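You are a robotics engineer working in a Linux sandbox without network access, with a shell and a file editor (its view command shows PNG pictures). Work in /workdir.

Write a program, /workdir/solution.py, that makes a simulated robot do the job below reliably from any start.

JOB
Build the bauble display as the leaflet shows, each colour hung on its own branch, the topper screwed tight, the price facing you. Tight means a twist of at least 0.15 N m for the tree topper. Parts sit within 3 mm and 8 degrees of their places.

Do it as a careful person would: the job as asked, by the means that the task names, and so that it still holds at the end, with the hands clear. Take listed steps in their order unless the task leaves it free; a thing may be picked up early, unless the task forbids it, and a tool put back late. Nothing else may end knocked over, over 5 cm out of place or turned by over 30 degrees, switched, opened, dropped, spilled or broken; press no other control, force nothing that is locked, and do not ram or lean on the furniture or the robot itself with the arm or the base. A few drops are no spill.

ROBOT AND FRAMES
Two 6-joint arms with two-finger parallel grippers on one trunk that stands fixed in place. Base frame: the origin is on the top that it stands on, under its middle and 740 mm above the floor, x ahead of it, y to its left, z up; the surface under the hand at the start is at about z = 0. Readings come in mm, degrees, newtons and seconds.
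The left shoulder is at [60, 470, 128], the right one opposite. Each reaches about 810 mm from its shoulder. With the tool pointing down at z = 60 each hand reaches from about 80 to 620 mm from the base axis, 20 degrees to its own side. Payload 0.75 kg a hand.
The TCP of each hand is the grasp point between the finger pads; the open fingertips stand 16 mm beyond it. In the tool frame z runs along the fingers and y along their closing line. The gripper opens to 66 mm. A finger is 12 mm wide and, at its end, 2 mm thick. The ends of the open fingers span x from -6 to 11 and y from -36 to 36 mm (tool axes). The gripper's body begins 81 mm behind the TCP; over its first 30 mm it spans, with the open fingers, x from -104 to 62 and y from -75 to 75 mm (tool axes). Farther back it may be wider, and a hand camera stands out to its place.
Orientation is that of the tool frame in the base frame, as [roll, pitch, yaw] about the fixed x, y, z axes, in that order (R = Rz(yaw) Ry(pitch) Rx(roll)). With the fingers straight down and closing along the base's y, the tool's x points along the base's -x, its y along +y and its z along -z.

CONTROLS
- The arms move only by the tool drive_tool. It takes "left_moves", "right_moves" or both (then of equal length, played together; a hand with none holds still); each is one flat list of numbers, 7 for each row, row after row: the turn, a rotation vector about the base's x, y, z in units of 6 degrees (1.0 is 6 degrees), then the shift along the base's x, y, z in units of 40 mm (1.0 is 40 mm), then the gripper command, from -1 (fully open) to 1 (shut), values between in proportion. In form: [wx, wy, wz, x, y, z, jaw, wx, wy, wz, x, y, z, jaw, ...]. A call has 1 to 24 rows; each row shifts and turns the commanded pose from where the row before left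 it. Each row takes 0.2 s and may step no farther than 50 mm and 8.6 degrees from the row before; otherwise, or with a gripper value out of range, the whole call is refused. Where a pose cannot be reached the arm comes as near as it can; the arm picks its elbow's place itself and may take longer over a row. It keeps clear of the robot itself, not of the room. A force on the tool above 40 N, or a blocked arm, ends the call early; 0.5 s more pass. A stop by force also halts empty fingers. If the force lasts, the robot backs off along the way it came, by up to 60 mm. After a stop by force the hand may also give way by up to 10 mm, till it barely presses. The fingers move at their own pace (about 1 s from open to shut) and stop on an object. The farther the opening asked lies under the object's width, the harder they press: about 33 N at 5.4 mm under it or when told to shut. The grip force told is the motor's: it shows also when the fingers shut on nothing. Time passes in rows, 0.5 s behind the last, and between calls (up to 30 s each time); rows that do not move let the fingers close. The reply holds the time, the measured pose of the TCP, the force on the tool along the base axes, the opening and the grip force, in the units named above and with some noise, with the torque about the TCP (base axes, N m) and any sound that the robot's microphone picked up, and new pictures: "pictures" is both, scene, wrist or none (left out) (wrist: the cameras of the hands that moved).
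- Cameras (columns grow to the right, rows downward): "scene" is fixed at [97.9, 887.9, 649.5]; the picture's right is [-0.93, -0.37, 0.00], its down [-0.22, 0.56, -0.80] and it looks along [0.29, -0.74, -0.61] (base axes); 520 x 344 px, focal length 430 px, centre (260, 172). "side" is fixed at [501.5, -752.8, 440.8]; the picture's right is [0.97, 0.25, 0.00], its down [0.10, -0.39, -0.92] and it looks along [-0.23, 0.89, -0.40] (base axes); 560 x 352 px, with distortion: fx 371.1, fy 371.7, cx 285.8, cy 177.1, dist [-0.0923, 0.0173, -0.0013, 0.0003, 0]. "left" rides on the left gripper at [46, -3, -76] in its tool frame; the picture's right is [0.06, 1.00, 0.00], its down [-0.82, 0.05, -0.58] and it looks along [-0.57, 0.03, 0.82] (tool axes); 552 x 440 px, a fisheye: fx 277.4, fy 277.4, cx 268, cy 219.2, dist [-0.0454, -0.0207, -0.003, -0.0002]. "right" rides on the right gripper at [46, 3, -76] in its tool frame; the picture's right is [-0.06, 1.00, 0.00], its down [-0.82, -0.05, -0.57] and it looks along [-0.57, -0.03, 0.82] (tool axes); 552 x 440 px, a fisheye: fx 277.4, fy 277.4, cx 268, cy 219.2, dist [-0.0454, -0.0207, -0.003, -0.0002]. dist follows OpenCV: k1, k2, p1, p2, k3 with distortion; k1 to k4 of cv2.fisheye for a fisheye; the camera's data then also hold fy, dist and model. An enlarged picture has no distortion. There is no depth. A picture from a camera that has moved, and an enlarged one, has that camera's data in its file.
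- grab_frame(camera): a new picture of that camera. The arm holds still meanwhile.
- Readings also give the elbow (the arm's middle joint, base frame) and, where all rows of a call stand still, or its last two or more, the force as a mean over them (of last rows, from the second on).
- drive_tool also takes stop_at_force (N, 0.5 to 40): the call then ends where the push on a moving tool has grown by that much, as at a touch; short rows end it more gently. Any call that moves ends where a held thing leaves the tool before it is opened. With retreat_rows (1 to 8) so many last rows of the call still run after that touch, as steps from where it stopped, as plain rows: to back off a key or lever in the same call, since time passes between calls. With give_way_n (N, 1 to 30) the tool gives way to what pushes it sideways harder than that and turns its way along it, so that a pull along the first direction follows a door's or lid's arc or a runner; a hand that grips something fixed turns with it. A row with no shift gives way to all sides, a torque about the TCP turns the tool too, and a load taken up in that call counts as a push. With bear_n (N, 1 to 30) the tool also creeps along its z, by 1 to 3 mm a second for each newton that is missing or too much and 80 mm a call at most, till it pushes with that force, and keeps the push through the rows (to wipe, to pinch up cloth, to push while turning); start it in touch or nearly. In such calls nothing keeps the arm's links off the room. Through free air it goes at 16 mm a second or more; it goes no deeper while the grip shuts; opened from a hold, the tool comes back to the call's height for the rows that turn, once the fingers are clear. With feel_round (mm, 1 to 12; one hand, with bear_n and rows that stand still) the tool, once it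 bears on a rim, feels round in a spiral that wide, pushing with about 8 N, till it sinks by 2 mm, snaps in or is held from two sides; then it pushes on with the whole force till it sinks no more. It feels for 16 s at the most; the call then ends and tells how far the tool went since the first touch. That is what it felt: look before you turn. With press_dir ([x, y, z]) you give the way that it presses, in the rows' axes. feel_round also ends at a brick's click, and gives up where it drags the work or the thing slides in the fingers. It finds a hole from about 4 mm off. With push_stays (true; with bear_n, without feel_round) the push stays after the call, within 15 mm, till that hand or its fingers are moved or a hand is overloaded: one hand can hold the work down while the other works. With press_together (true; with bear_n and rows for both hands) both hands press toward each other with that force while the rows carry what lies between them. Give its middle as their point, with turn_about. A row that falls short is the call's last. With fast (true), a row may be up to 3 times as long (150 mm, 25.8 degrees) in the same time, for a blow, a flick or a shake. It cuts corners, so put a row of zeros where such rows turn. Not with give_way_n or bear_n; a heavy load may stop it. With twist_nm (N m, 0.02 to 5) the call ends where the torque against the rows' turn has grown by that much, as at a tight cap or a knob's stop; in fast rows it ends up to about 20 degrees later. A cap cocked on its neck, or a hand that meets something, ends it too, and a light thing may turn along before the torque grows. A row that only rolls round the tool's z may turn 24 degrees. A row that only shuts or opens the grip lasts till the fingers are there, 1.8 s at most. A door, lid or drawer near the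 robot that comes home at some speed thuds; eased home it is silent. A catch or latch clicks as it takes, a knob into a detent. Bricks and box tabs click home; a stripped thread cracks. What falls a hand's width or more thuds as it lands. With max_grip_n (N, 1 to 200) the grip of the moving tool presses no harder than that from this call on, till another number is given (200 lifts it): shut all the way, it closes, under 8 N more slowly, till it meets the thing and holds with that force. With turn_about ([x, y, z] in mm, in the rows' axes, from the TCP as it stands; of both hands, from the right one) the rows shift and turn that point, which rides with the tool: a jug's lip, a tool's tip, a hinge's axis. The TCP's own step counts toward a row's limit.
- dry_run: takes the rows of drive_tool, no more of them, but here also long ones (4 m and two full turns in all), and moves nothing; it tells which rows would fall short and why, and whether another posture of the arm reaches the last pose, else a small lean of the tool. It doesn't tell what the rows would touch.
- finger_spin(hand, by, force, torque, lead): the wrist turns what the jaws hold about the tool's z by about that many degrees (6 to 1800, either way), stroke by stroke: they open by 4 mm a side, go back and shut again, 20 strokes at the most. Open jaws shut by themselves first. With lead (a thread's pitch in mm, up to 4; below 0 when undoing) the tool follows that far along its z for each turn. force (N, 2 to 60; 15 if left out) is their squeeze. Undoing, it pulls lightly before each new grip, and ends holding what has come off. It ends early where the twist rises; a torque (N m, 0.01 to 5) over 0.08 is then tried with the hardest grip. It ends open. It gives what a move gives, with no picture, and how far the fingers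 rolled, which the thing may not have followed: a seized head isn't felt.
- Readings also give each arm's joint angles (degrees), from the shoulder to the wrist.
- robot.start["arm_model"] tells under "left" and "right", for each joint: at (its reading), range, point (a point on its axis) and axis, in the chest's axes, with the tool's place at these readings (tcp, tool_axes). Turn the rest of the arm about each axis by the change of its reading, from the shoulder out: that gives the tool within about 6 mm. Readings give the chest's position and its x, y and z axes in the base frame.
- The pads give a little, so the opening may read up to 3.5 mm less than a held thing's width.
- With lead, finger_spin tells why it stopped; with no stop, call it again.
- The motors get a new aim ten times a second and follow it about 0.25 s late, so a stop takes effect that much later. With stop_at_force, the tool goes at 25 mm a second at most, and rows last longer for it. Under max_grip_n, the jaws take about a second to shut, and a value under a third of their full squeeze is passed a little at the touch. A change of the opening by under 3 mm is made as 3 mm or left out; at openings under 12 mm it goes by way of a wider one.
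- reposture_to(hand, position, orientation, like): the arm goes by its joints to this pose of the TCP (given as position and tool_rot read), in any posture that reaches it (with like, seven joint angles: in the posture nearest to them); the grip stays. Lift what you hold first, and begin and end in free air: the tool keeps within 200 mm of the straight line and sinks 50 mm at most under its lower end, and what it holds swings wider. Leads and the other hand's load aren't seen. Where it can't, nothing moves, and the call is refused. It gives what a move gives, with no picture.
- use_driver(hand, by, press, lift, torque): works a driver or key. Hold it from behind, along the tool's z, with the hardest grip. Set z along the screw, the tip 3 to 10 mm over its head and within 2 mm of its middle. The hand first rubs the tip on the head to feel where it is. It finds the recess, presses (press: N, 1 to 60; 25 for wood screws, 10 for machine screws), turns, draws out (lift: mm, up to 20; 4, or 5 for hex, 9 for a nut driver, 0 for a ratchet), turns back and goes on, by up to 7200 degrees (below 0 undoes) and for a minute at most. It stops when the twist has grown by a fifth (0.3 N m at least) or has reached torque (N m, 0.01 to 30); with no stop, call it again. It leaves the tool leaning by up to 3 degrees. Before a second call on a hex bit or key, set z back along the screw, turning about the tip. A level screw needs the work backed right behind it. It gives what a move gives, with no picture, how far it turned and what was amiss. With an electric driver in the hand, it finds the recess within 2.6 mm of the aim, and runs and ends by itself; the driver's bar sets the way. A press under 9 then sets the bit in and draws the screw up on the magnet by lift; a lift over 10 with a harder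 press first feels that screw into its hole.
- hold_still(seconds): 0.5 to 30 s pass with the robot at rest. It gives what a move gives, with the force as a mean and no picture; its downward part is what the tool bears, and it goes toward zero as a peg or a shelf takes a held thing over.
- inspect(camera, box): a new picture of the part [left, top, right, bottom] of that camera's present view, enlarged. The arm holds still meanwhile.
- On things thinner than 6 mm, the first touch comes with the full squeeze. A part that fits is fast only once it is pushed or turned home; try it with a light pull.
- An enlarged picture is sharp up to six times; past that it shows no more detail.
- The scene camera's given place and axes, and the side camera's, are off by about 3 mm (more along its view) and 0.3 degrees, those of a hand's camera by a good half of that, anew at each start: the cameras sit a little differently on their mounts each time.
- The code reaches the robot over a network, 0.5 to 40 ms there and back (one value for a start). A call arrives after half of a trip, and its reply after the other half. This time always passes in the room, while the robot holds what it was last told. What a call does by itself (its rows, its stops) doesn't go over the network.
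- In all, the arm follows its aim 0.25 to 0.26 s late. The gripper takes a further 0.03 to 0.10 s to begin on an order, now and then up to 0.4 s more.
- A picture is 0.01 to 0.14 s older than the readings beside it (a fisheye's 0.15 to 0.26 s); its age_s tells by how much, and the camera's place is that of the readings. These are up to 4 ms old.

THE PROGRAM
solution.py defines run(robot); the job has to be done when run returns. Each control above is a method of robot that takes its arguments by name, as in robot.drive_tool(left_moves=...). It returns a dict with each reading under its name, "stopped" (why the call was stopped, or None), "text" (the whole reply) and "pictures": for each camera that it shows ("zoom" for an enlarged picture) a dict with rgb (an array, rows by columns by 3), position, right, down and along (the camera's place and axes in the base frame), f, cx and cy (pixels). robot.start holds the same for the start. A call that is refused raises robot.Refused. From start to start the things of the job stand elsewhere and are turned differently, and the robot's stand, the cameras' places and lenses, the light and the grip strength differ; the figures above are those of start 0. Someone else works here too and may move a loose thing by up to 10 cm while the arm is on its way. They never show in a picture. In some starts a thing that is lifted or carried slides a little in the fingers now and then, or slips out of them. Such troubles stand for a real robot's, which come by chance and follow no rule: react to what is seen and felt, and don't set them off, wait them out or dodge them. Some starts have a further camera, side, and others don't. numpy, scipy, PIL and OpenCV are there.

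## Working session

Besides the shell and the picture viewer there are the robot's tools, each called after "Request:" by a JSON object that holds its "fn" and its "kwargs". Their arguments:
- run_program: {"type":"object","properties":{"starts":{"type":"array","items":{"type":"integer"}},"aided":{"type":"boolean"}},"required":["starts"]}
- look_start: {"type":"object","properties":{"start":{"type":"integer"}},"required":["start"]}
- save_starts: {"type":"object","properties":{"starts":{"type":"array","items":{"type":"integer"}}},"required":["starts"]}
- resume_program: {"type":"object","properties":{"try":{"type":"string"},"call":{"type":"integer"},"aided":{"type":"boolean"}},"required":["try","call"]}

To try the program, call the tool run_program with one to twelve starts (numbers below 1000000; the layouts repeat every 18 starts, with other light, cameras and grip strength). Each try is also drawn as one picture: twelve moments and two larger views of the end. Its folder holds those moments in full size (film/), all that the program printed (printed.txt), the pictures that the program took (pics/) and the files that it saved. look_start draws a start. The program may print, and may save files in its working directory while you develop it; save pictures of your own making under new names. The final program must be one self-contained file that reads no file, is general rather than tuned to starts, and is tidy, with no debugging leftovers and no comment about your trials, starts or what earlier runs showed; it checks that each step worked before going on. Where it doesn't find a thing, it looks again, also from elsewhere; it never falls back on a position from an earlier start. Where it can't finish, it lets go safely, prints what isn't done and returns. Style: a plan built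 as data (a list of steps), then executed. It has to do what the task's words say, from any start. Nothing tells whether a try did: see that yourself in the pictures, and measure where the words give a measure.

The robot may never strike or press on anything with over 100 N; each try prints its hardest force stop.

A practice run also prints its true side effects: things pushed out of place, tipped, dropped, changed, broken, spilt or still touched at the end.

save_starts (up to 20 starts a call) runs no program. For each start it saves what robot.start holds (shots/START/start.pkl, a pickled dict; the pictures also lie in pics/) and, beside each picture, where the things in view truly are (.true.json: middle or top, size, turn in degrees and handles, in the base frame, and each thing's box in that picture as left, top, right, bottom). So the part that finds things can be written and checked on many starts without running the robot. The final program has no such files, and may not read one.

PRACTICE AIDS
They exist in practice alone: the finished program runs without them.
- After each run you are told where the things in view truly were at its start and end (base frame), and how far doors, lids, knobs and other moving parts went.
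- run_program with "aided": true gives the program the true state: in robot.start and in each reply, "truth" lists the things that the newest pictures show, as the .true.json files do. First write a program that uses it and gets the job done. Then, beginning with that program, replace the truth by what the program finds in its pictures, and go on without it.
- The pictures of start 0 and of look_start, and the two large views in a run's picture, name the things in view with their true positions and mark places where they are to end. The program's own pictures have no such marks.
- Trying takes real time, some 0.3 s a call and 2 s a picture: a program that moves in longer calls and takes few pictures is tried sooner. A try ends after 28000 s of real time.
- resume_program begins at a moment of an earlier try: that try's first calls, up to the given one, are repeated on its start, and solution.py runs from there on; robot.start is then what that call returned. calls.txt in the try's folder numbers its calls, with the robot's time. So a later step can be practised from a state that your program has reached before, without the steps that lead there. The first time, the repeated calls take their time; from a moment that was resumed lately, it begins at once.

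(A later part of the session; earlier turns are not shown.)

```bash
cd /workdir && wc -l src/*.py && cat mk.sh exp_common.py full.py res.py && cat src/_head.py src/a_geom.py src/b_kin.py
```

```text
    10 src/_head.py
   255 src/a_geom.py
   113 src/b_kin.py
   299 src/c_vision.py
   204 src/d_models.py
   283 src/e_arm.py
   263 src/f_cell.py
   164 src/g_hands.py
   136 src/h_post.py
    73 src/i_tag.py
    87 src/j_topper.py
   141 src/k_bauble.py
   102 src/y_plan.py
     4 src/z_run.py
  2134 total
#!/bin/bash
# mk.sh [experiment.py]
if [ -n "$1" ]; then cat src/_head.py src/[a-y]_*.py exp_common.py $1 > solution.py; else cat src/_head.py src/[a-z]_*.py > solution.py; fi
python -c "import ast;ast.parse(open('solution.py').read())"

import pickle,sys,time,traceback
LOG=[]
class Rec:
    def __init__(s,robot): s.r=robot; s.start=robot.start; s.Refused=robot.Refused; LOG.append(('start',{},robot.start))
    def __getattr__(s,n):
        def f(**k):
            r=getattr(s.r,n)(**k); LOG.append((n,k,{a:b for a,b in r.items() if a not in('pictures','truth')}))
            return r
        return f
np.set_printoptions(precision=1,suppress=True,linewidth=200)
MATCHES=[]; PICS=[]; FITS=[]; STATES={}; LAST=[None]; BASECALL=[0]
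_pi=Picture.__init__
def _rec(self,data,tint,camera=None,cover=()):
    _pi(self,data,tint,camera,cover); self.index=len(PICS); PICS.append((dict(data,rgb=cv2.imencode('.jpg',data['rgb'],[1,94,cv2.IMWRITE_JPEG_SAMPLING_FACTOR,cv2.IMWRITE_JPEG_SAMPLING_FACTOR_444])[1]),tint,self.camera,[(p,m) for s,p,m in cover],LAST[0]))
Picture.__init__=_rec
_call=Cell.call
def _c(self,control,**k):
    r=_call(self,control,**k); LAST[0]=(control,k.get('camera'),self.reply['left_grip_width'],self.reply['right_grip_width'],len(LOG)-1); return r
Cell.call=_c
NOTES=open('notes.txt','w')
def ncall(): return BASECALL[0]+len(LOG)-1
def note(*a):
    out=[]
    if a[0]=='match': MATCHES.append((a[2].index,a[1],a[4],a[5],a[6],a[7]))
    if a[0]=='match': a=(a[0],a[1],[a[2]],a[3],difference(a[4],a[5]))
    if a[0]=='post': a=(a[0],a[1],a[2],difference(a[3],a[4]))
    for x in a:
        if isinstance(x,list) and x and isinstance(x[0],Picture): out.append('pic'+','.join(str(p.index) for p in x))
        elif isinstance(x,Fit):
            out.append('sup '+','.join('%.2f/%d'%sc for sc in zip(x.support,x.counts))); i=0
            for o,pl in zip(getattr(x,'outlines',[]),x.places(x.x)):
                if len(o.uv): FITS.append((o.picture.index,o.pixels(pl),x.found[i:i+len(o.uv)])); i+=len(o.uv)
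        elif isinstance(x,float): out.append('%.1f'%x)
        elif isinstance(x,(list,np.ndarray)): out.append('['+' '.join('%.1f'%v for v in np.ravel(x))+']')
        else: out.append(str(x))
    print(ncall(),*out,file=NOTES,flush=True)
def state(c):
    return dict(leaflet=c.leaflet,base=c.base,things=[(t.place,t.in_hand,t.seat) for t in c.things],more=[(t.home,t.goal) for t in c.things],n=ncall(),n0=BASECALL[0],
        arms={a.side:dict(offsets=a.offsets,opening=a.opening,pinch=a.pinch,grip=a.grip and dict(tool=a.grip.tool,span=a.grip.span,opening=a.grip.opening),aim=a.aim,trail=(a.trail.push.copy(),a.trail.state.copy(),a.trail.doubt.copy()),tint=a.tint,mount=a.mount,told_mount=a.told_mount,held=a.held and c.things.index(a.held)) for a in (c.left,c.right)})
def mark(c,name): STATES[name]=state(c); note('== mark',name)
def restore(robot,run,name):
    import glob
    S,first=pickle.load(open(glob.glob('/workdir/runs/%s/states.pkl'%run)[0],'rb')); S=S[name]
    now=robot.start; robot.start=first; c=Cell(robot); c.reply=now; BASECALL[0]=S['n']
    c.base=S['base']; c.leaflet=S.get('leaflet',pose())
    for t,x in zip(c.things,S.get('more',[])): t.home,t.goal=x
    for t,x in zip(c.things,S['things']): t.place,t.in_hand,t.seat=x
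    for a in (c.left,c.right):
        d=dict(S['arms'][a.side]); a.trail.push,a.trail.state,a.trail.doubt=d.pop('trail'); g=d.pop('grip',None); a.grip=g and type('G',(),g)(); a.__dict__.update(d); a.held=None if a.held is None else c.things[a.held]; a.read=read_joints(a.side,now)
    return c
def save(robot,extra=None):
    pickle.dump(LOG,open('log.pkl','wb')); pickle.dump((PICS,dict(extra or {},fits=FITS,matches=MATCHES)),open('pics.pkl','wb')); pickle.dump((STATES,robot.start),open('states.pkl','wb'))
def named(c,name): return [t for t in c.things if t.name==name and t.seat is None]
_ND=[0]
_print=print
def print(*a,**k):
    if a and str(a[0])=='Not done:':
        _ND[0]+=1
        if _ND[0]>1: return
    _print(*a,**k)
def run(robot):
    robot=Rec(robot)
    try: build(Cell(robot),list(PLAN))
    except Exception: print(traceback.format_exc()[-700:])
    finally: save(robot)
RES=('032_start16','s3')
def run(robot):
    robot=Rec(robot)
    try:
        c=restore(robot,*RES); n=0 if RES[1]=='ready' else int(RES[1][1:])
        if n==0: c.leaflet = pose((max(0, c.loose("price tag")[0].place[0, 3] + 40 - LEAFLET.low[0]), 0, 0))
        build(c,list(PLAN[n:]))
    except Exception: print(traceback.format_exc()[-700:])
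    finally: save(robot)
from collections import namedtuple
from functools import lru_cache
from itertools import islice, product

import cv2
import numpy as np
from scipy.optimize import least_squares
from scipy.spatial import ConvexHull
from scipy.spatial.transform import Rotation

# ---------------------------------------------------------------- poses

def turn(vector):
    """Rotation matrix of a rotation vector in degrees."""
    return cv2.Rodrigues(np.radians(np.asarray(vector, float)))[0]


def turn_vector(R):
    return np.degrees(Rotation.from_matrix(R).as_rotvec())


def rot_x(a):
    return turn([a, 0, 0])


def rot_y(a):
    return turn([0, a, 0])


def rot_z(a):
    return turn([0, 0, a])


def pose(p=(0, 0, 0), R=None):
    T = np.eye(4)
    T[:3, 3] = p
    if R is not None:
        T[:3, :3] = R
    return T


def upright(x, y, z=0.0, yaw=0.0):
    return pose((x, y, z), rot_z(yaw))


def inverse(T):
    return pose(-T[:3, :3].T @ T[:3, 3], T[:3, :3].T)


def carry(T, points):
    return np.asarray(points, float) @ T[:3, :3].T + T[:3, 3]


def shifted(T, d):
    return pose(T[:3, 3] + d, T[:3, :3])


def nudged(T, d):
    """T shifted by d[:3] and turned by d[3:] about its own origin, in the outer axes."""
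    return pose(T[:3, 3] + d[:3], turn(d[3:]) @ T[:3, :3])


def difference(A, B):
    """The nudge that takes B to A."""
    return np.r_[A[:3, 3] - B[:3, 3], turn_vector(A[:3, :3] @ B[:3, :3].T)]


def play(place, pivot, sizes):
    """The covariance of a pose that may shift along, and turn about, the axes of a pivot by some sizes."""
    R = pivot[:3, :3]
    B = np.block([[R, np.radians(np.cross(R.T, place[:3, 3] - pivot[:3, 3]).T)], [np.zeros((3, 3)), R]]) * sizes
    return B @ B.T


def heading(v):
    return float(np.degrees(np.arctan2(v[1], v[0])))


def wrap(a, period=360.0):
    return (a + period / 2) % period - period / 2


def unit(v):
    v = np.asarray(v, float)
    return v / (np.linalg.norm(v, axis=-1, keepdims=True) + 1e-12)


def lean(T):
    """Degrees between the z axis of T and the vertical."""
    return float(np.degrees(np.arccos(np.clip(T[2, 2], -1, 1))))


def pointing(azimuth, tilt):
    """Tool axes with the fingers tilted from straight down toward an azimuth, closing level."""
    return rot_z(azimuth) @ rot_y(180 - tilt)


# ---------------------------------------------------------------- shapes
# Every shape gives its outline as seen from an eye, what it hides, distances to it, and a cloud.

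def along_edges(a, b, spacing):
    """Points spread over the segments a-b, and the segment that each belongs to."""
    counts = np.maximum(1, np.round(np.linalg.norm(b - a, axis=1) / spacing)).astype(int)
    index = np.repeat(np.arange(len(a)), counts)
    step = np.arange(len(index)) - np.repeat(np.cumsum(counts) - counts, counts)
    return a[index] + ((step + 0.5) / counts[index])[:, None] * (b - a)[index], index


class Solid:
    """The convex hull of some points."""

    def __init__(self, points, material=None, creases=True):
        self.material, self.creases = material, creases
        self.corners = np.asarray(points, float)
        hull = ConvexHull(self.corners)
        self.planes = np.unique(np.round(hull.equations, 6), axis=0)
        edges = []
        for i, (face, neighbours) in enumerate(zip(hull.simplices, hull.neighbors)):
            for k, j in enumerate(neighbours):
                if j > i and hull.equations[i, :3] @ hull.equations[j, :3] < 0.99999:
                    edges.append((face[k - 1], face[k - 2], i, j))
        a, b, i, j = np.array(edges).T
        self.a, self.b = self.corners[a], self.corners[b]
        self.n1, self.n2 = hull.equations[i, :3], hull.equations[j, :3]

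    def outline(self, eye, spacing):
        sight = unit(eye - self.a)
        f1, f2 = (sight * self.n1).sum(1), (sight * self.n2).sum(1)
        rim = (f1 > 0) != (f2 > 0)
        sharp = (self.n1 * self.n2).sum(1) < 0.6
        keep = rim | (sharp & (np.minimum(f1, f2) > 0.15) & self.creases)
        points, i = along_edges(self.a[keep], self.b[keep], spacing)
        return points, unit(self.b - self.a)[keep][i], unit(self.n1 + self.n2)[keep][i], rim[keep][i]

    def hides(self, eye, points, margin):
        start = self.planes[:, :3] @ eye + self.planes[:, 3] - margin
        slope = (points - eye) @ self.planes[:, :3].T
        t = -start / np.where(np.abs(slope) < 1e-9, 1e-9, slope)
        enter = np.where(slope < 0, t, 0).max(1)
        leave = np.where(slope >= 0, t, 1).min(1)
        return enter < np.minimum(leave, 1)

    def distance(self, points):
        return (points @ self.planes[:, :3].T + self.planes[:, 3]).max(1)

    def cloud(self, spacing):
        points = np.vstack([self.corners, along_edges(self.a, self.b, spacing)[0]])
        points = points[np.unique(np.round(points / (0.7 * spacing)), axis=0, return_index=True)[1]]
        return np.c_[points, np.zeros(len(points))]


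class Rod:
    """A capsule from a to b; with a = b, a ball."""

    def __init__(self, a, b, radius, material=None):
        self.a, self.b = np.asarray(a, float), np.asarray(b, float)
        self.radius, self.material = radius, material
        self.length = np.linalg.norm(self.b - self.a)

    def outline(self, eye, spacing):
        if self.length > 0:
            axis = unit(self.b - self.a)
            centres = along_edges(self.a[None], self.b[None], spacing)[0]
            toward = eye - self.a - axis * ((eye - self.a) @ axis)
            side = unit(np.cross(axis, toward))
            across = np.repeat([side, -side], len(centres), axis=0)
            centres = np.vstack([centres, centres])
            tangents = np.tile(axis, (len(centres), 1))
        else:
            toward = eye - self.a
            u = unit(np.cross(toward, [0.3, 0.5, 0.8]))
            v = unit(np.cross(toward, u))
            t = np.linspace(0, 2 * np.pi, max(8, int(2 * np.pi * self.radius / spacing)), endpoint=False)[:, None]
            across, tangents, centres = np.cos(t) * u + np.sin(t) * v, np.cos(t) * v - np.sin(t) * u, self.a
        s = min(self.radius / (np.linalg.norm(toward) + 1e-9), 0.99)
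        out = across * np.sqrt(1 - s * s) + unit(toward) * s
        return centres + self.radius * out, tangents, out, np.ones(len(out), bool)

    def hides(self, eye, points, margin):
        ray, axis, gap = points - eye, self.b - self.a, eye - self.a
        rr, ra, aa = (ray * ray).sum(1), ray @ axis, axis @ axis
        s = np.clip((rr * (gap @ axis) - ra * (ray @ gap)) / (rr * aa - ra * ra + 1e-9), 0, 1)
        t = np.clip((s * ra - ray @ gap) / rr, 0, 1)
        return self.distance(eye + t[:, None] * ray) < margin

    def distance(self, points):
        axis = self.b - self.a
        s = np.clip((points - self.a) @ axis / (axis @ axis + 1e-9), 0, 1)
        return np.linalg.norm(points - self.a - s[:, None] * axis, axis=1) - self.radius

    def cloud(self, spacing):
        spine = np.linspace(self.a, self.b, 1 + int(np.ceil(self.length / max(spacing, self.radius / 2))))
        return np.c_[spine, np.full(len(spine), self.radius)]


class Face:
    """The rim of a flat patch or an opening. Its material is what shows inside."""

    def __init__(self, corners, normal, material="dark"):
        self.a = np.asarray(corners, float)
        self.b = np.roll(self.a, -1, axis=0)
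        self.normal, self.material = np.asarray(normal, float), material

    def outline(self, eye, spacing):
        keep = unit(eye - self.a) @ self.normal > 0.15
        points, i = along_edges(self.a[keep], self.b[keep], spacing)
        tangents = unit(self.b - self.a)[keep][i]
        out = np.cross(tangents, self.normal)
        out *= np.sign(((points - self.a.mean(0)) * out).sum(1))[:, None]
        return points, tangents, out, np.ones(len(out), bool)

    def hides(self, eye, points, margin):
        return np.zeros(len(points), bool)

    def distance(self, points):
        return np.full(len(points), np.inf)

    def cloud(self, spacing):
        return np.zeros((0, 4))


class Body:
    """Shapes that move as one. Its cloud is a set of balls (x, y, z, radius) spread over them."""

    def __init__(self, shapes, spacing=5.0):
        self.shapes = shapes
        self.cloud = np.vstack([shape.cloud(spacing) for shape in shapes])
        self.low = (self.cloud[:, :3] - self.cloud[:, 3:]).min(0)
        self.high = (self.cloud[:, :3] + self.cloud[:, 3:]).max(0)

    def cloud_at(self, place):
        return np.c_[carry(place, self.cloud[:, :3]), self.cloud[:, 3]]

    def gap(self, place, cloud, most=40.0):
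        """The distance from this body at a place to a cloud, told up to a limit."""
        points, radii = (cloud[:, :3] - place[:3, 3]) @ place[:3, :3], cloud[:, 3]
        near = np.maximum(self.low - points, points - self.high).max(1) - radii < most
        if not near.any():
            return most
        return min(most, *((shape.distance(points[near]) - radii[near]).min() for shape in self.shapes))


def ring(radius, z, sides=32):
    t = 2 * np.pi * (np.arange(sides) + 0.5) / sides
    return np.c_[radius * np.cos(t), radius * np.sin(t), np.full(sides, z)]


def rectangle(half_x, half_y, z, corner=0.0, centre=(0, 0)):
    t = np.radians([0, 30, 60, 90] if corner else [45])
    arcs = [(sx * (half_x - corner + corner * np.cos(a)), sy * (half_y - corner + corner * np.sin(a)))
            for sx, sy in ((1, 1), (-1, 1), (-1, -1), (1, -1)) for a in t[::sx * sy]]
    return np.c_[np.array(arcs) + centre, np.full(len(arcs), z)]


def block(low, high, material=None):
    return Solid(list(product(*zip(low, high))), material)


def lathe(profile, material=None, sides=32):
    return Solid(np.vstack([ring(r, z, sides) for r, z in profile]), material, creases=False)


def ball(centre, radius, material=None):
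    return Rod(centre, centre, radius, material)

# ---------------------------------------------------------------- the arms' geometry

SHOULDER = {"left": np.array([60.0, 470.0, 128.0]), "right": np.array([60.0, -470.0, 128.0])}
UPPER_ARM, FOREARM, HAND = np.array([59.55, 0.0, 300.0]), 300.0, 199.8
JOINT_LOW = np.array([-170, -98, 25, -168, -100, -168.0])
JOINT_HIGH = np.array([170, 66, 156, 168, 121, 168.0])
TOOL_AXES = rot_y(90)


def chain(side, q):
    """The tool's pose, and a point and an axis for each joint."""
    waist = rot_z(q[0])
    elbow = SHOULDER[side] + waist @ rot_y(q[1]) @ UPPER_ARM
    fore = waist @ rot_y(q[1] + q[2] - 90)
    wrist = elbow + FOREARM * fore[:, 0]
    hand = fore @ rot_x(q[3]) @ rot_y(q[4])
    tool = pose(wrist + HAND * hand[:, 0], hand @ rot_x(q[5]) @ TOOL_AXES)
    points = np.array([SHOULDER[side], SHOULDER[side], elbow, wrist, wrist, wrist])
    axes = np.array([waist[:, 2], waist[:, 1], waist[:, 1], fore[:, 0], hand[:, 1], hand[:, 0]])
    return tool, points, axes


def forward(side, q):
    return chain(side, q)[0]


def jacobian(side, q, point=None):
    """Shift (mm) and turn (degrees) of the tool at a point, for a degree of each joint."""
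    tool, points, axes = chain(side, q)
    point = tool[:3, 3] if point is None else point
    return np.vstack([np.radians(np.cross(axes, point - points)).T, axes.T])


def joints_for(side, T, near=None):
    """Joint angles that give a tool pose, or None beyond the arm's length."""
    w = T[:3, 3] - HAND * T[:3, 2] - SHOULDER[side]
    upper = np.linalg.norm(UPPER_ARM)
    c = (w @ w - upper ** 2 - FOREARM ** 2) / (2 * upper * FOREARM)
    if abs(c) > 1:
        return None
    bend, crank = np.arccos(c), np.arctan2(UPPER_ARM[0], UPPER_ARM[2])
    rise = np.arctan2(w[2], np.hypot(w[0], w[1])) + np.arctan2(FOREARM * np.sin(bend), upper + FOREARM * c)
    arm = [heading(w), 90 - np.degrees(crank + rise), np.degrees(bend + crank)]
    M = (rot_z(arm[0]) @ rot_y(arm[1] + arm[2] - 90)).T @ T[:3, :3] @ TOOL_AXES.T
    wrist = np.degrees([np.arctan2(M[1, 0], -M[2, 0]), np.arccos(np.clip(M[0, 0], -1, 1)), np.arctan2(M[0, 1], M[0, 2])])
    if near is not None:
        ways = [near[3:] + wrap(x - near[3:]) for x in (wrist, wrist * [1, -1, 1] + [180, 0, 180])]
        wrist = min(ways, key=lambda x: np.abs(x - near[3:]).sum())
    return np.r_[arm, wrist]


def to_limits(q):
    """The degrees that are left to the joint nearest to its limit."""
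    return -np.inf if q is None else np.minimum(q - JOINT_LOW, JOINT_HIGH - q).min()


def read_joints(side, reply):
    """The joint angles, refined by the finer readings of the tool and the elbow."""
    sign = -1 if side == "left" else 1
    q = np.array(reply[side + "_joint angles"])[[0, 1, 3, 4, 5, 6]] * [sign, 1, 1, sign, 1, sign]
    read = pose(reply[side + "_position"], Rotation.from_euler("xyz", reply[side + "_tool_rot"], degrees=True).as_matrix())
    tool, points, _ = chain(side, q)
    elbow = jacobian(side, q, points[2])[:3] * [1, 1, 0, 0, 0, 0]
    A = np.vstack([jacobian(side, q), 0.3 * elbow, np.eye(6)])
    b = np.r_[difference(read, tool), 0.3 * (reply[side + "_elbow"] - points[2]), np.zeros(6)]
    return q + np.linalg.lstsq(A, b, rcond=None)[0]


class Trail:
    """How an arm's joints trail their commands: they sag under its weight and lag by their friction.

    A Kalman filter learns an offset and a factor on the friction for each joint, and how far
    the commanded pose has drifted from where it is reckoned to be.
    """
    FRICTION = np.array([0.15, 0.5, 0.45, 0.13, 0.2, 0.19])
    FRICTION_PER_SAG = np.array([0, 0.5, 0.3, 0.3, 0.3, 0])
    SOFTNESS = np.array([[0, 0, 0], [1.1, 0.68, 0.4], [0, 0.33, 0.2], [0, 0, 0.4], [0, 0, 0.5], [0, 0, 0]]) / 300

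    def __init__(self, side):
        self.side, self.push = side, np.zeros(6)
        self.state, self.doubt = np.repeat([0.0, 1.0, 0.0], 6), np.zeros((18, 18))
        self.age(900, 100)

    def age(self, degrees, calls):
        self.doubt = self.doubt + np.diag(np.repeat([5e-5 * degrees, 1e-4 * degrees, 0.04 * calls, 4e-4 * calls], [6, 6, 3, 3]))

    def terms(self, q):
        tool, points, axes = chain(self.side, q)
        links = np.array([points[2] - points[1], points[3] - points[2], tool[:3, 3] - points[3]])
        sag = (self.SOFTNESS * (axes @ np.cross(links, [0, 0, -1]).T)).sum(1)
        J = jacobian(self.side, q)
        drift = np.linalg.solve(J.T @ J + 0.004 * np.eye(6), J.T)
        friction = (self.FRICTION + self.FRICTION_PER_SAG * np.abs(sag)) * self.push
        return sag, np.c_[np.eye(6), np.diag(friction), drift[:, :3], drift[:, 3:] @ tool[:3, :3]]

    def aim(self, q):
        """The pose to command so that the joints, pushed as they are now, come to rest at q."""
        sag, terms = self.terms(q)
        aim = forward(self.side, q - sag + terms[:, :12] @ self.state[:12])
        return shifted(aim, self.state[12:15]) @ pose(R=turn(self.state[15:]))

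    def learn(self, q, aim, joints):
        """Takes in that some joints, pushed toward an aim, have come to rest at q."""
        wanted, foreseen = joints_for(self.side, aim, q), joints_for(self.side, self.aim(q), q)
        if wanted is None or foreseen is None or not joints.any():
            return
        miss, terms = (wanted - foreseen)[joints], self.terms(q)[1][joints]
        noise = np.diag(np.repeat([0.01, 0, 0.25, 0.02], [6, 6, 3, 3]))
        spread = terms @ (self.doubt + noise) @ terms.T
        spread *= max(1, np.sqrt(miss @ np.linalg.solve(spread, miss) / (3 * len(miss))))
        gain = np.linalg.solve(spread, terms @ self.doubt).T
        self.state = self.state + gain @ miss
        self.doubt = self.doubt - gain @ spread @ gain.T
```

```bash
cd /workdir && cat src/e_arm.py
```

```text
# ---------------------------------------------------------------- the room

class Trouble(Exception):
    """Something did not go as it should."""


class BadGrip(Trouble):
    """The hand has to put down what it holds, and take it anew."""

    def __init__(self, arm):
        super().__init__("the %s does not sit well in the %s hand" % (arm.held.name, arm.side))


class Room:
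    """What an arm has to keep clear of: a floor, large bodies with flat faces, and a cloud."""

    def __init__(self, floor, slabs, clouds):
        self.floor, self.slabs = floor, slabs
        self.cloud = np.vstack(clouds + [body.cloud_at(place) for body, place in slabs])

    def gaps(self, body, place):
        """The distances of a body from the floor and from all else."""
        own = body.cloud_at(place)
        return (own[:, 2] - own[:, 3]).min() - self.floor, min(body.gap(place, self.cloud), *(slab.gap(at, own) for slab, at in self.slabs))


PEDESTAL = Rod((0, 0, 0), (0, 0, 120), 72).cloud(20)


def limbs(side, q):
    points = chain(side, q)[1]
    return [Rod(points[1], points[2], 50), Rod(points[2], points[3], 38)]


def gaps(side, q, room, width, load=None):
    """The room to spare round each piece of an arm in a posture; load is a body with its pose in the hand."""
    tool, links = forward(side, q), limbs(side, q)
    own = np.vstack([PEDESTAL + [*SHOULDER[side][:2], 0, 0], links[0].cloud(20)])
    found = [*room.gaps(fingers(round(width)), tool), *np.subtract(room.gaps(PALM, tool), 5), PALM.gap(tool, own)]
    found += [(link.distance(room.cloud[:, :3]) - room.cloud[:, 3]).min() - 15 for link in links]
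    if load:
        found += [*room.gaps(load[0], tool @ load[1]), load[0].gap(tool @ load[1], own)]
    return np.array(found)


def sweep(side, a, b):
    """About how far the hand's farthest point goes between two postures."""
    d = difference(forward(side, b), forward(side, a))
    return max(np.linalg.norm(d[:3]) + 2.6 * np.linalg.norm(d[3:]), 3 * np.abs(b - a).max())


def find_way(side, start, goal, room_at, margin, growth):
    """Postures that lead from start to goal, found by growing a tree from each end, or None.

    The room to spare has to grow with the distance from the ends, up to a margin.
    """
    ends = [(end, room_at(end) - 1.5) for end in (start, goal)]

    def clear(q):
        needed = [np.minimum(spare + 0.3 * far, max(spare.min(), 2) + growth * far)
                  for end, spare in ends for far in [sweep(side, end, q)]]
        return np.all(room_at(q) >= np.minimum(margin, np.minimum(*needed)))

    def free(a, b):
        steps = np.linspace(a, b, 2 + int(sweep(side, a, b) / 14))[1:]
        return all(map(clear, steps[np.argsort(np.arange(len(steps)) * 0.618 % 1)]))

    def branch(tree, q):
        for way in sorted(tree, key=lambda way: np.abs(way[-1] - q) @ [6, 6, 6, 3, 3, 2])[:2]:
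            if free(way[-1], q):
                return way + [q]

    if free(start, goal):
        return [goal]
    dice, trees = np.random.default_rng(0), ([[start]], [[goal]])
    for k in range(700):
        near, size = start + (goal - start) * dice.choice([0, 1, dice.random()]), 0.3 + dice.random() * min(3, k / 25)
        tool = forward(side, near)
        drift = 25 * unit(SHOULDER[side] - tool[:3, 3]) + [0, 0, 35]
        q = joints_for(side, nudged(tool, size * dice.normal([*drift, 0, 0, 0], [40, 40, 40, 8, 8, 8])), near)
        if to_limits(q) < 4 or q[2] < JOINT_LOW[2] + 10 or room_at(q).min() < margin / 2:
            continue
        ways = [branch(tree, q) for tree in trees]
        if all(ways):
            way = ways[0] + ways[1][-2::-1]
            for i in range(len(way) - 2, 0, -1):
                if free(way[i - 1], way[i + 1]):
                    del way[i]
            return way[1:]
        for tree, way in zip(trees, ways):
            if way:
                tree.append(way)


# ---------------------------------------------------------------- an arm with its camera

class Arm:
    """Poses here are true ones: the joints' readings are corrected by calibrated offsets."""

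    def __init__(self, cell, side):
        self.cell, self.side = cell, side
        self.offsets, self.opening, self.trace = np.zeros(6), WIDEST, []
        self.held, self.grip, self.pinch = None, None, 0.0
        self.read = read_joints(side, cell.reply)
        self.trail = Trail(side)
        self.aim = self.trail.aim(self.read)
        start = cell.reply["pictures"][side]
        self.tint = table_tint(start["rgb"])
        self.lens = Picture(start, self.tint)
        self.mount = self.told_mount = inverse(forward(side, self.read)) @ self.lens.camera

    @property
    def q(self):
        return self.read + self.offsets

    @property
    def tool(self):
        return forward(self.side, self.q)

    @property
    def width(self):
        return self.cell.reply[self.side + "_grip_width"]

    @property
    def load(self):
        return self.held and (self.held.body, self.held.in_hand)

    def cloud(self):
        return np.vstack([PALM.cloud_at(self.tool), fingers(round(self.width)).cloud_at(self.tool)] +
                         [limb.cloud(20) for limb in limbs(self.side, self.q)])

    def posture(self, tool, near=None):
        q = joints_for(self.side, tool, near)
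        return q if to_limits(q) > 0 else None

    def spare(self, tools, room, width, load=None):
        """The least room round the arm, and in its joints, in some poses of its tool."""
        least = np.inf
        for q in map(self.posture, tools):
            if q is None or least < -20:
                return -99.0
            least = min(least, gaps(self.side, q, room, width, load).min(), 4 * to_limits(q) - 4)
        return least

    def drive(self, aims, rest=0, **options):
        """Plays commanded poses as rows. Tells whether they ran to their end."""
        jaw = 1 - 2 * float(np.clip(self.opening, 0, WIDEST)) / WIDEST
        aims = list(aims) + [aims[-1] if aims else self.aim] * rest
        for first in range(0, len(aims), 24):
            part = [self.aim] + aims[first:first + 24]
            steps = [difference(b, a) for a, b in zip(part, part[1:])]
            rows = [float(x) for d in steps for x in (*d[3:] / 6, *d[:3] / 40, jaw)]
            reply = self.cell.call("drive_tool", **{self.side + "_moves": rows}, **options)
            short = any("out of reach" in key for key in reply)
            self.aim = self.trail.aim(self.read) if short else forward(self.side, self.read) if reply["stopped"] else part[-1]
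            if self.held and self.width < self.pinch / 2:
                raise Trouble("the %s has slipped out of the %s hand" % (self.held.name, self.side))
            if short or reply["stopped"]:
                note("STOP", short, reply["stopped"])
                self.trail.age(0, 1000)
                return False
        return True

    def follow(self, postures, stride=30.0, rest=0, free=True, **options):
        """Goes through postures, commanding ahead of each joint by its friction and its sag.

        In free air, the miss at the end tells where the command really lies.
        """
        aims, start, here, step = [], self.q, self.q, np.zeros(6)
        for q in postures:
            step = q - here
            self.trail.push = np.where(np.abs(step) > 0.04, np.sign(step), self.trail.push)
            for between in np.linspace(here, q, 1 + int(np.ceil(sweep(self.side, here, q) / stride + 1e-6)))[1:]:
                aim, last = self.trail.aim(between - self.offsets), (aims or [self.aim])[-1]
                d = difference(aim, last)
                count = int(max(np.linalg.norm(d[:3]) / 48, np.linalg.norm(d[3:]) / 8.4)) + 1
                aims += [nudged(last, d * (k + 1) / count) for k in range(count)]
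            here = q
        arrived = self.drive(aims, rest, **options)
        moved = np.abs(self.q - start)
        self.trail.age(moved.max(), 1)
        if arrived and free:
            self.trail.learn(self.read, self.aim, np.abs(step) > np.where(moved > 0.12, 0.04, 0.25))
        return arrived

    def straight(self, start, end, near):
        """Postures along a straight line of the tool, or None where it leaves the arm's reach."""
        d, postures = difference(end, start), []
        for t in np.linspace(0, 1, 2 + int(np.linalg.norm(d * [1, 1, 1, 2, 2, 2]) / 20))[1:]:
            near = self.posture(nudged(start, d * t), near)
            if near is None:
                return None
            postures.append(near)
        return postures

    def move(self, tool, stride=12.0, **options):
        postures = self.straight(self.tool, tool, self.q)
        if postures is None:
            raise Trouble("a place is out of the %s hand's reach" % self.side)
        self.trace.append(self.tool)
        return self.follow(postures, stride, **options)

    def retrace(self):
        """Backs out of close quarters by the way that the hand came in."""
        for tool in self.trace[::-1]:
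            self.move(tool, 8, free=False)
        self.trace = []

    def settle(self, tool, point=PAD, within=np.inf):
        """Creeps up to a pose in free air, so that no joint has to turn back, and mends a miss at a point of the hand."""
        way = difference(self.tool, tool)
        left = np.linalg.norm(way[:3])
        for short in [d for d in (7, 3) if left > d + 3]:
            self.move(nudged(tool, way * short / left), 6)
        for _ in range(4):
            self.move(tool, 6)
            if np.linalg.norm(carry(tool, point) - carry(self.tool, point)) < within:
                break
        return carry(tool, point) - carry(self.tool, point)

    def travel(self, tool, room):
        """Goes to a pose by a way that keeps clear of everything."""
        goal = self.posture(tool)
        if goal is None:
            raise Trouble("a place is out of the %s hand's reach" % self.side)
        width = max(self.width, self.opening)
        for margin, growth in ((20, 0.12), (14, 0.05), (8, 0.02)):
            way = find_way(self.side, self.q, goal, lambda q: gaps(self.side, q, room, width, self.load), margin, growth)
            if way:
                break
        else:
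            raise Trouble("there is no free way for the %s hand" % self.side)
        if margin < 20: note("TIGHT WAY", margin)
        self.trace = []
        for q in way:
            ease = q + (self.q - q) * min(1, 15 / (sweep(self.side, self.q, q) + 1e-6))
            if not self.follow([ease, (ease + q) / 2, q], 40):
                raise Trouble("the %s hand was stopped on its way" % self.side)

    def open_to(self, width):
        self.opening = width
        self.drive([], 1)

    def close(self, force=200):
        self.opening = 0.0
        self.drive([], 1, max_grip_n=force)
        self.drive([], 2)
        self.pinch = self.width

    def pinches(self):
        """Whether the opening suits the grip; the pads give a little."""
        return -5.5 < self.width - self.grip.span < 2.5 and self.width >= self.pinch / 2

    def release(self, place, opening=None):
        """Opens the hand on what it holds, which is then at some place, or lost."""
        self.held.place, self.held.in_hand, self.held = place, None, None
        self.open_to(opening or self.grip.opening)

    def view(self, point, distance, azimuth, tilt, above=0.1):
        """The tool's pose from which its camera has a point ahead, a little clear of the fingers."""
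        R = pointing(azimuth, tilt)
        camera = pose(R=R) @ self.mount
        return pose(point - camera[:3, 3] - distance * unit(camera[:3, 2] - above * camera[:3, 1]), R)

    def zoom(self, points, margin=15):
        """An enlarged picture that takes in some points of the room, once the arm has come to rest."""
        self.cell.call("hold_still", seconds=0.7)
        uv = self.lens.project(carry(inverse(self.tool @ self.mount), points))
        low = np.clip(uv.min(0) - margin, 0, self.lens.size - 60)
        high = np.clip(uv.max(0) + margin, low + 60, self.lens.size)
        data = self.cell.call("inspect", camera=self.side, box=[int(x) for x in (*low, *high)])["pictures"]["zoom"]
        self.read = joints_for(self.side, camera_pose(data) @ inverse(self.told_mount), self.read)
        return Picture(data, self.tint, self.tool @ self.mount, [(fingers(round(self.width + 1)).shapes, inverse(self.mount), 1.0)])

    def calibrate_mount(self):
        """Finds where the camera sits from where it sees the open fingertips."""
        tips = fingertips(self.width)
        picture = self.zoom(carry(self.tool, np.vstack([tip.corners for tip in tips])))
        fit = Fit(lambda x: [(picture, [(tips, inverse(shifted(self.told_mount, x)))], [])], [2.5] * 3, slide=30)
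        if fit.support[0] > 0.2:
            self.mount = shifted(self.told_mount, fit.x)
```

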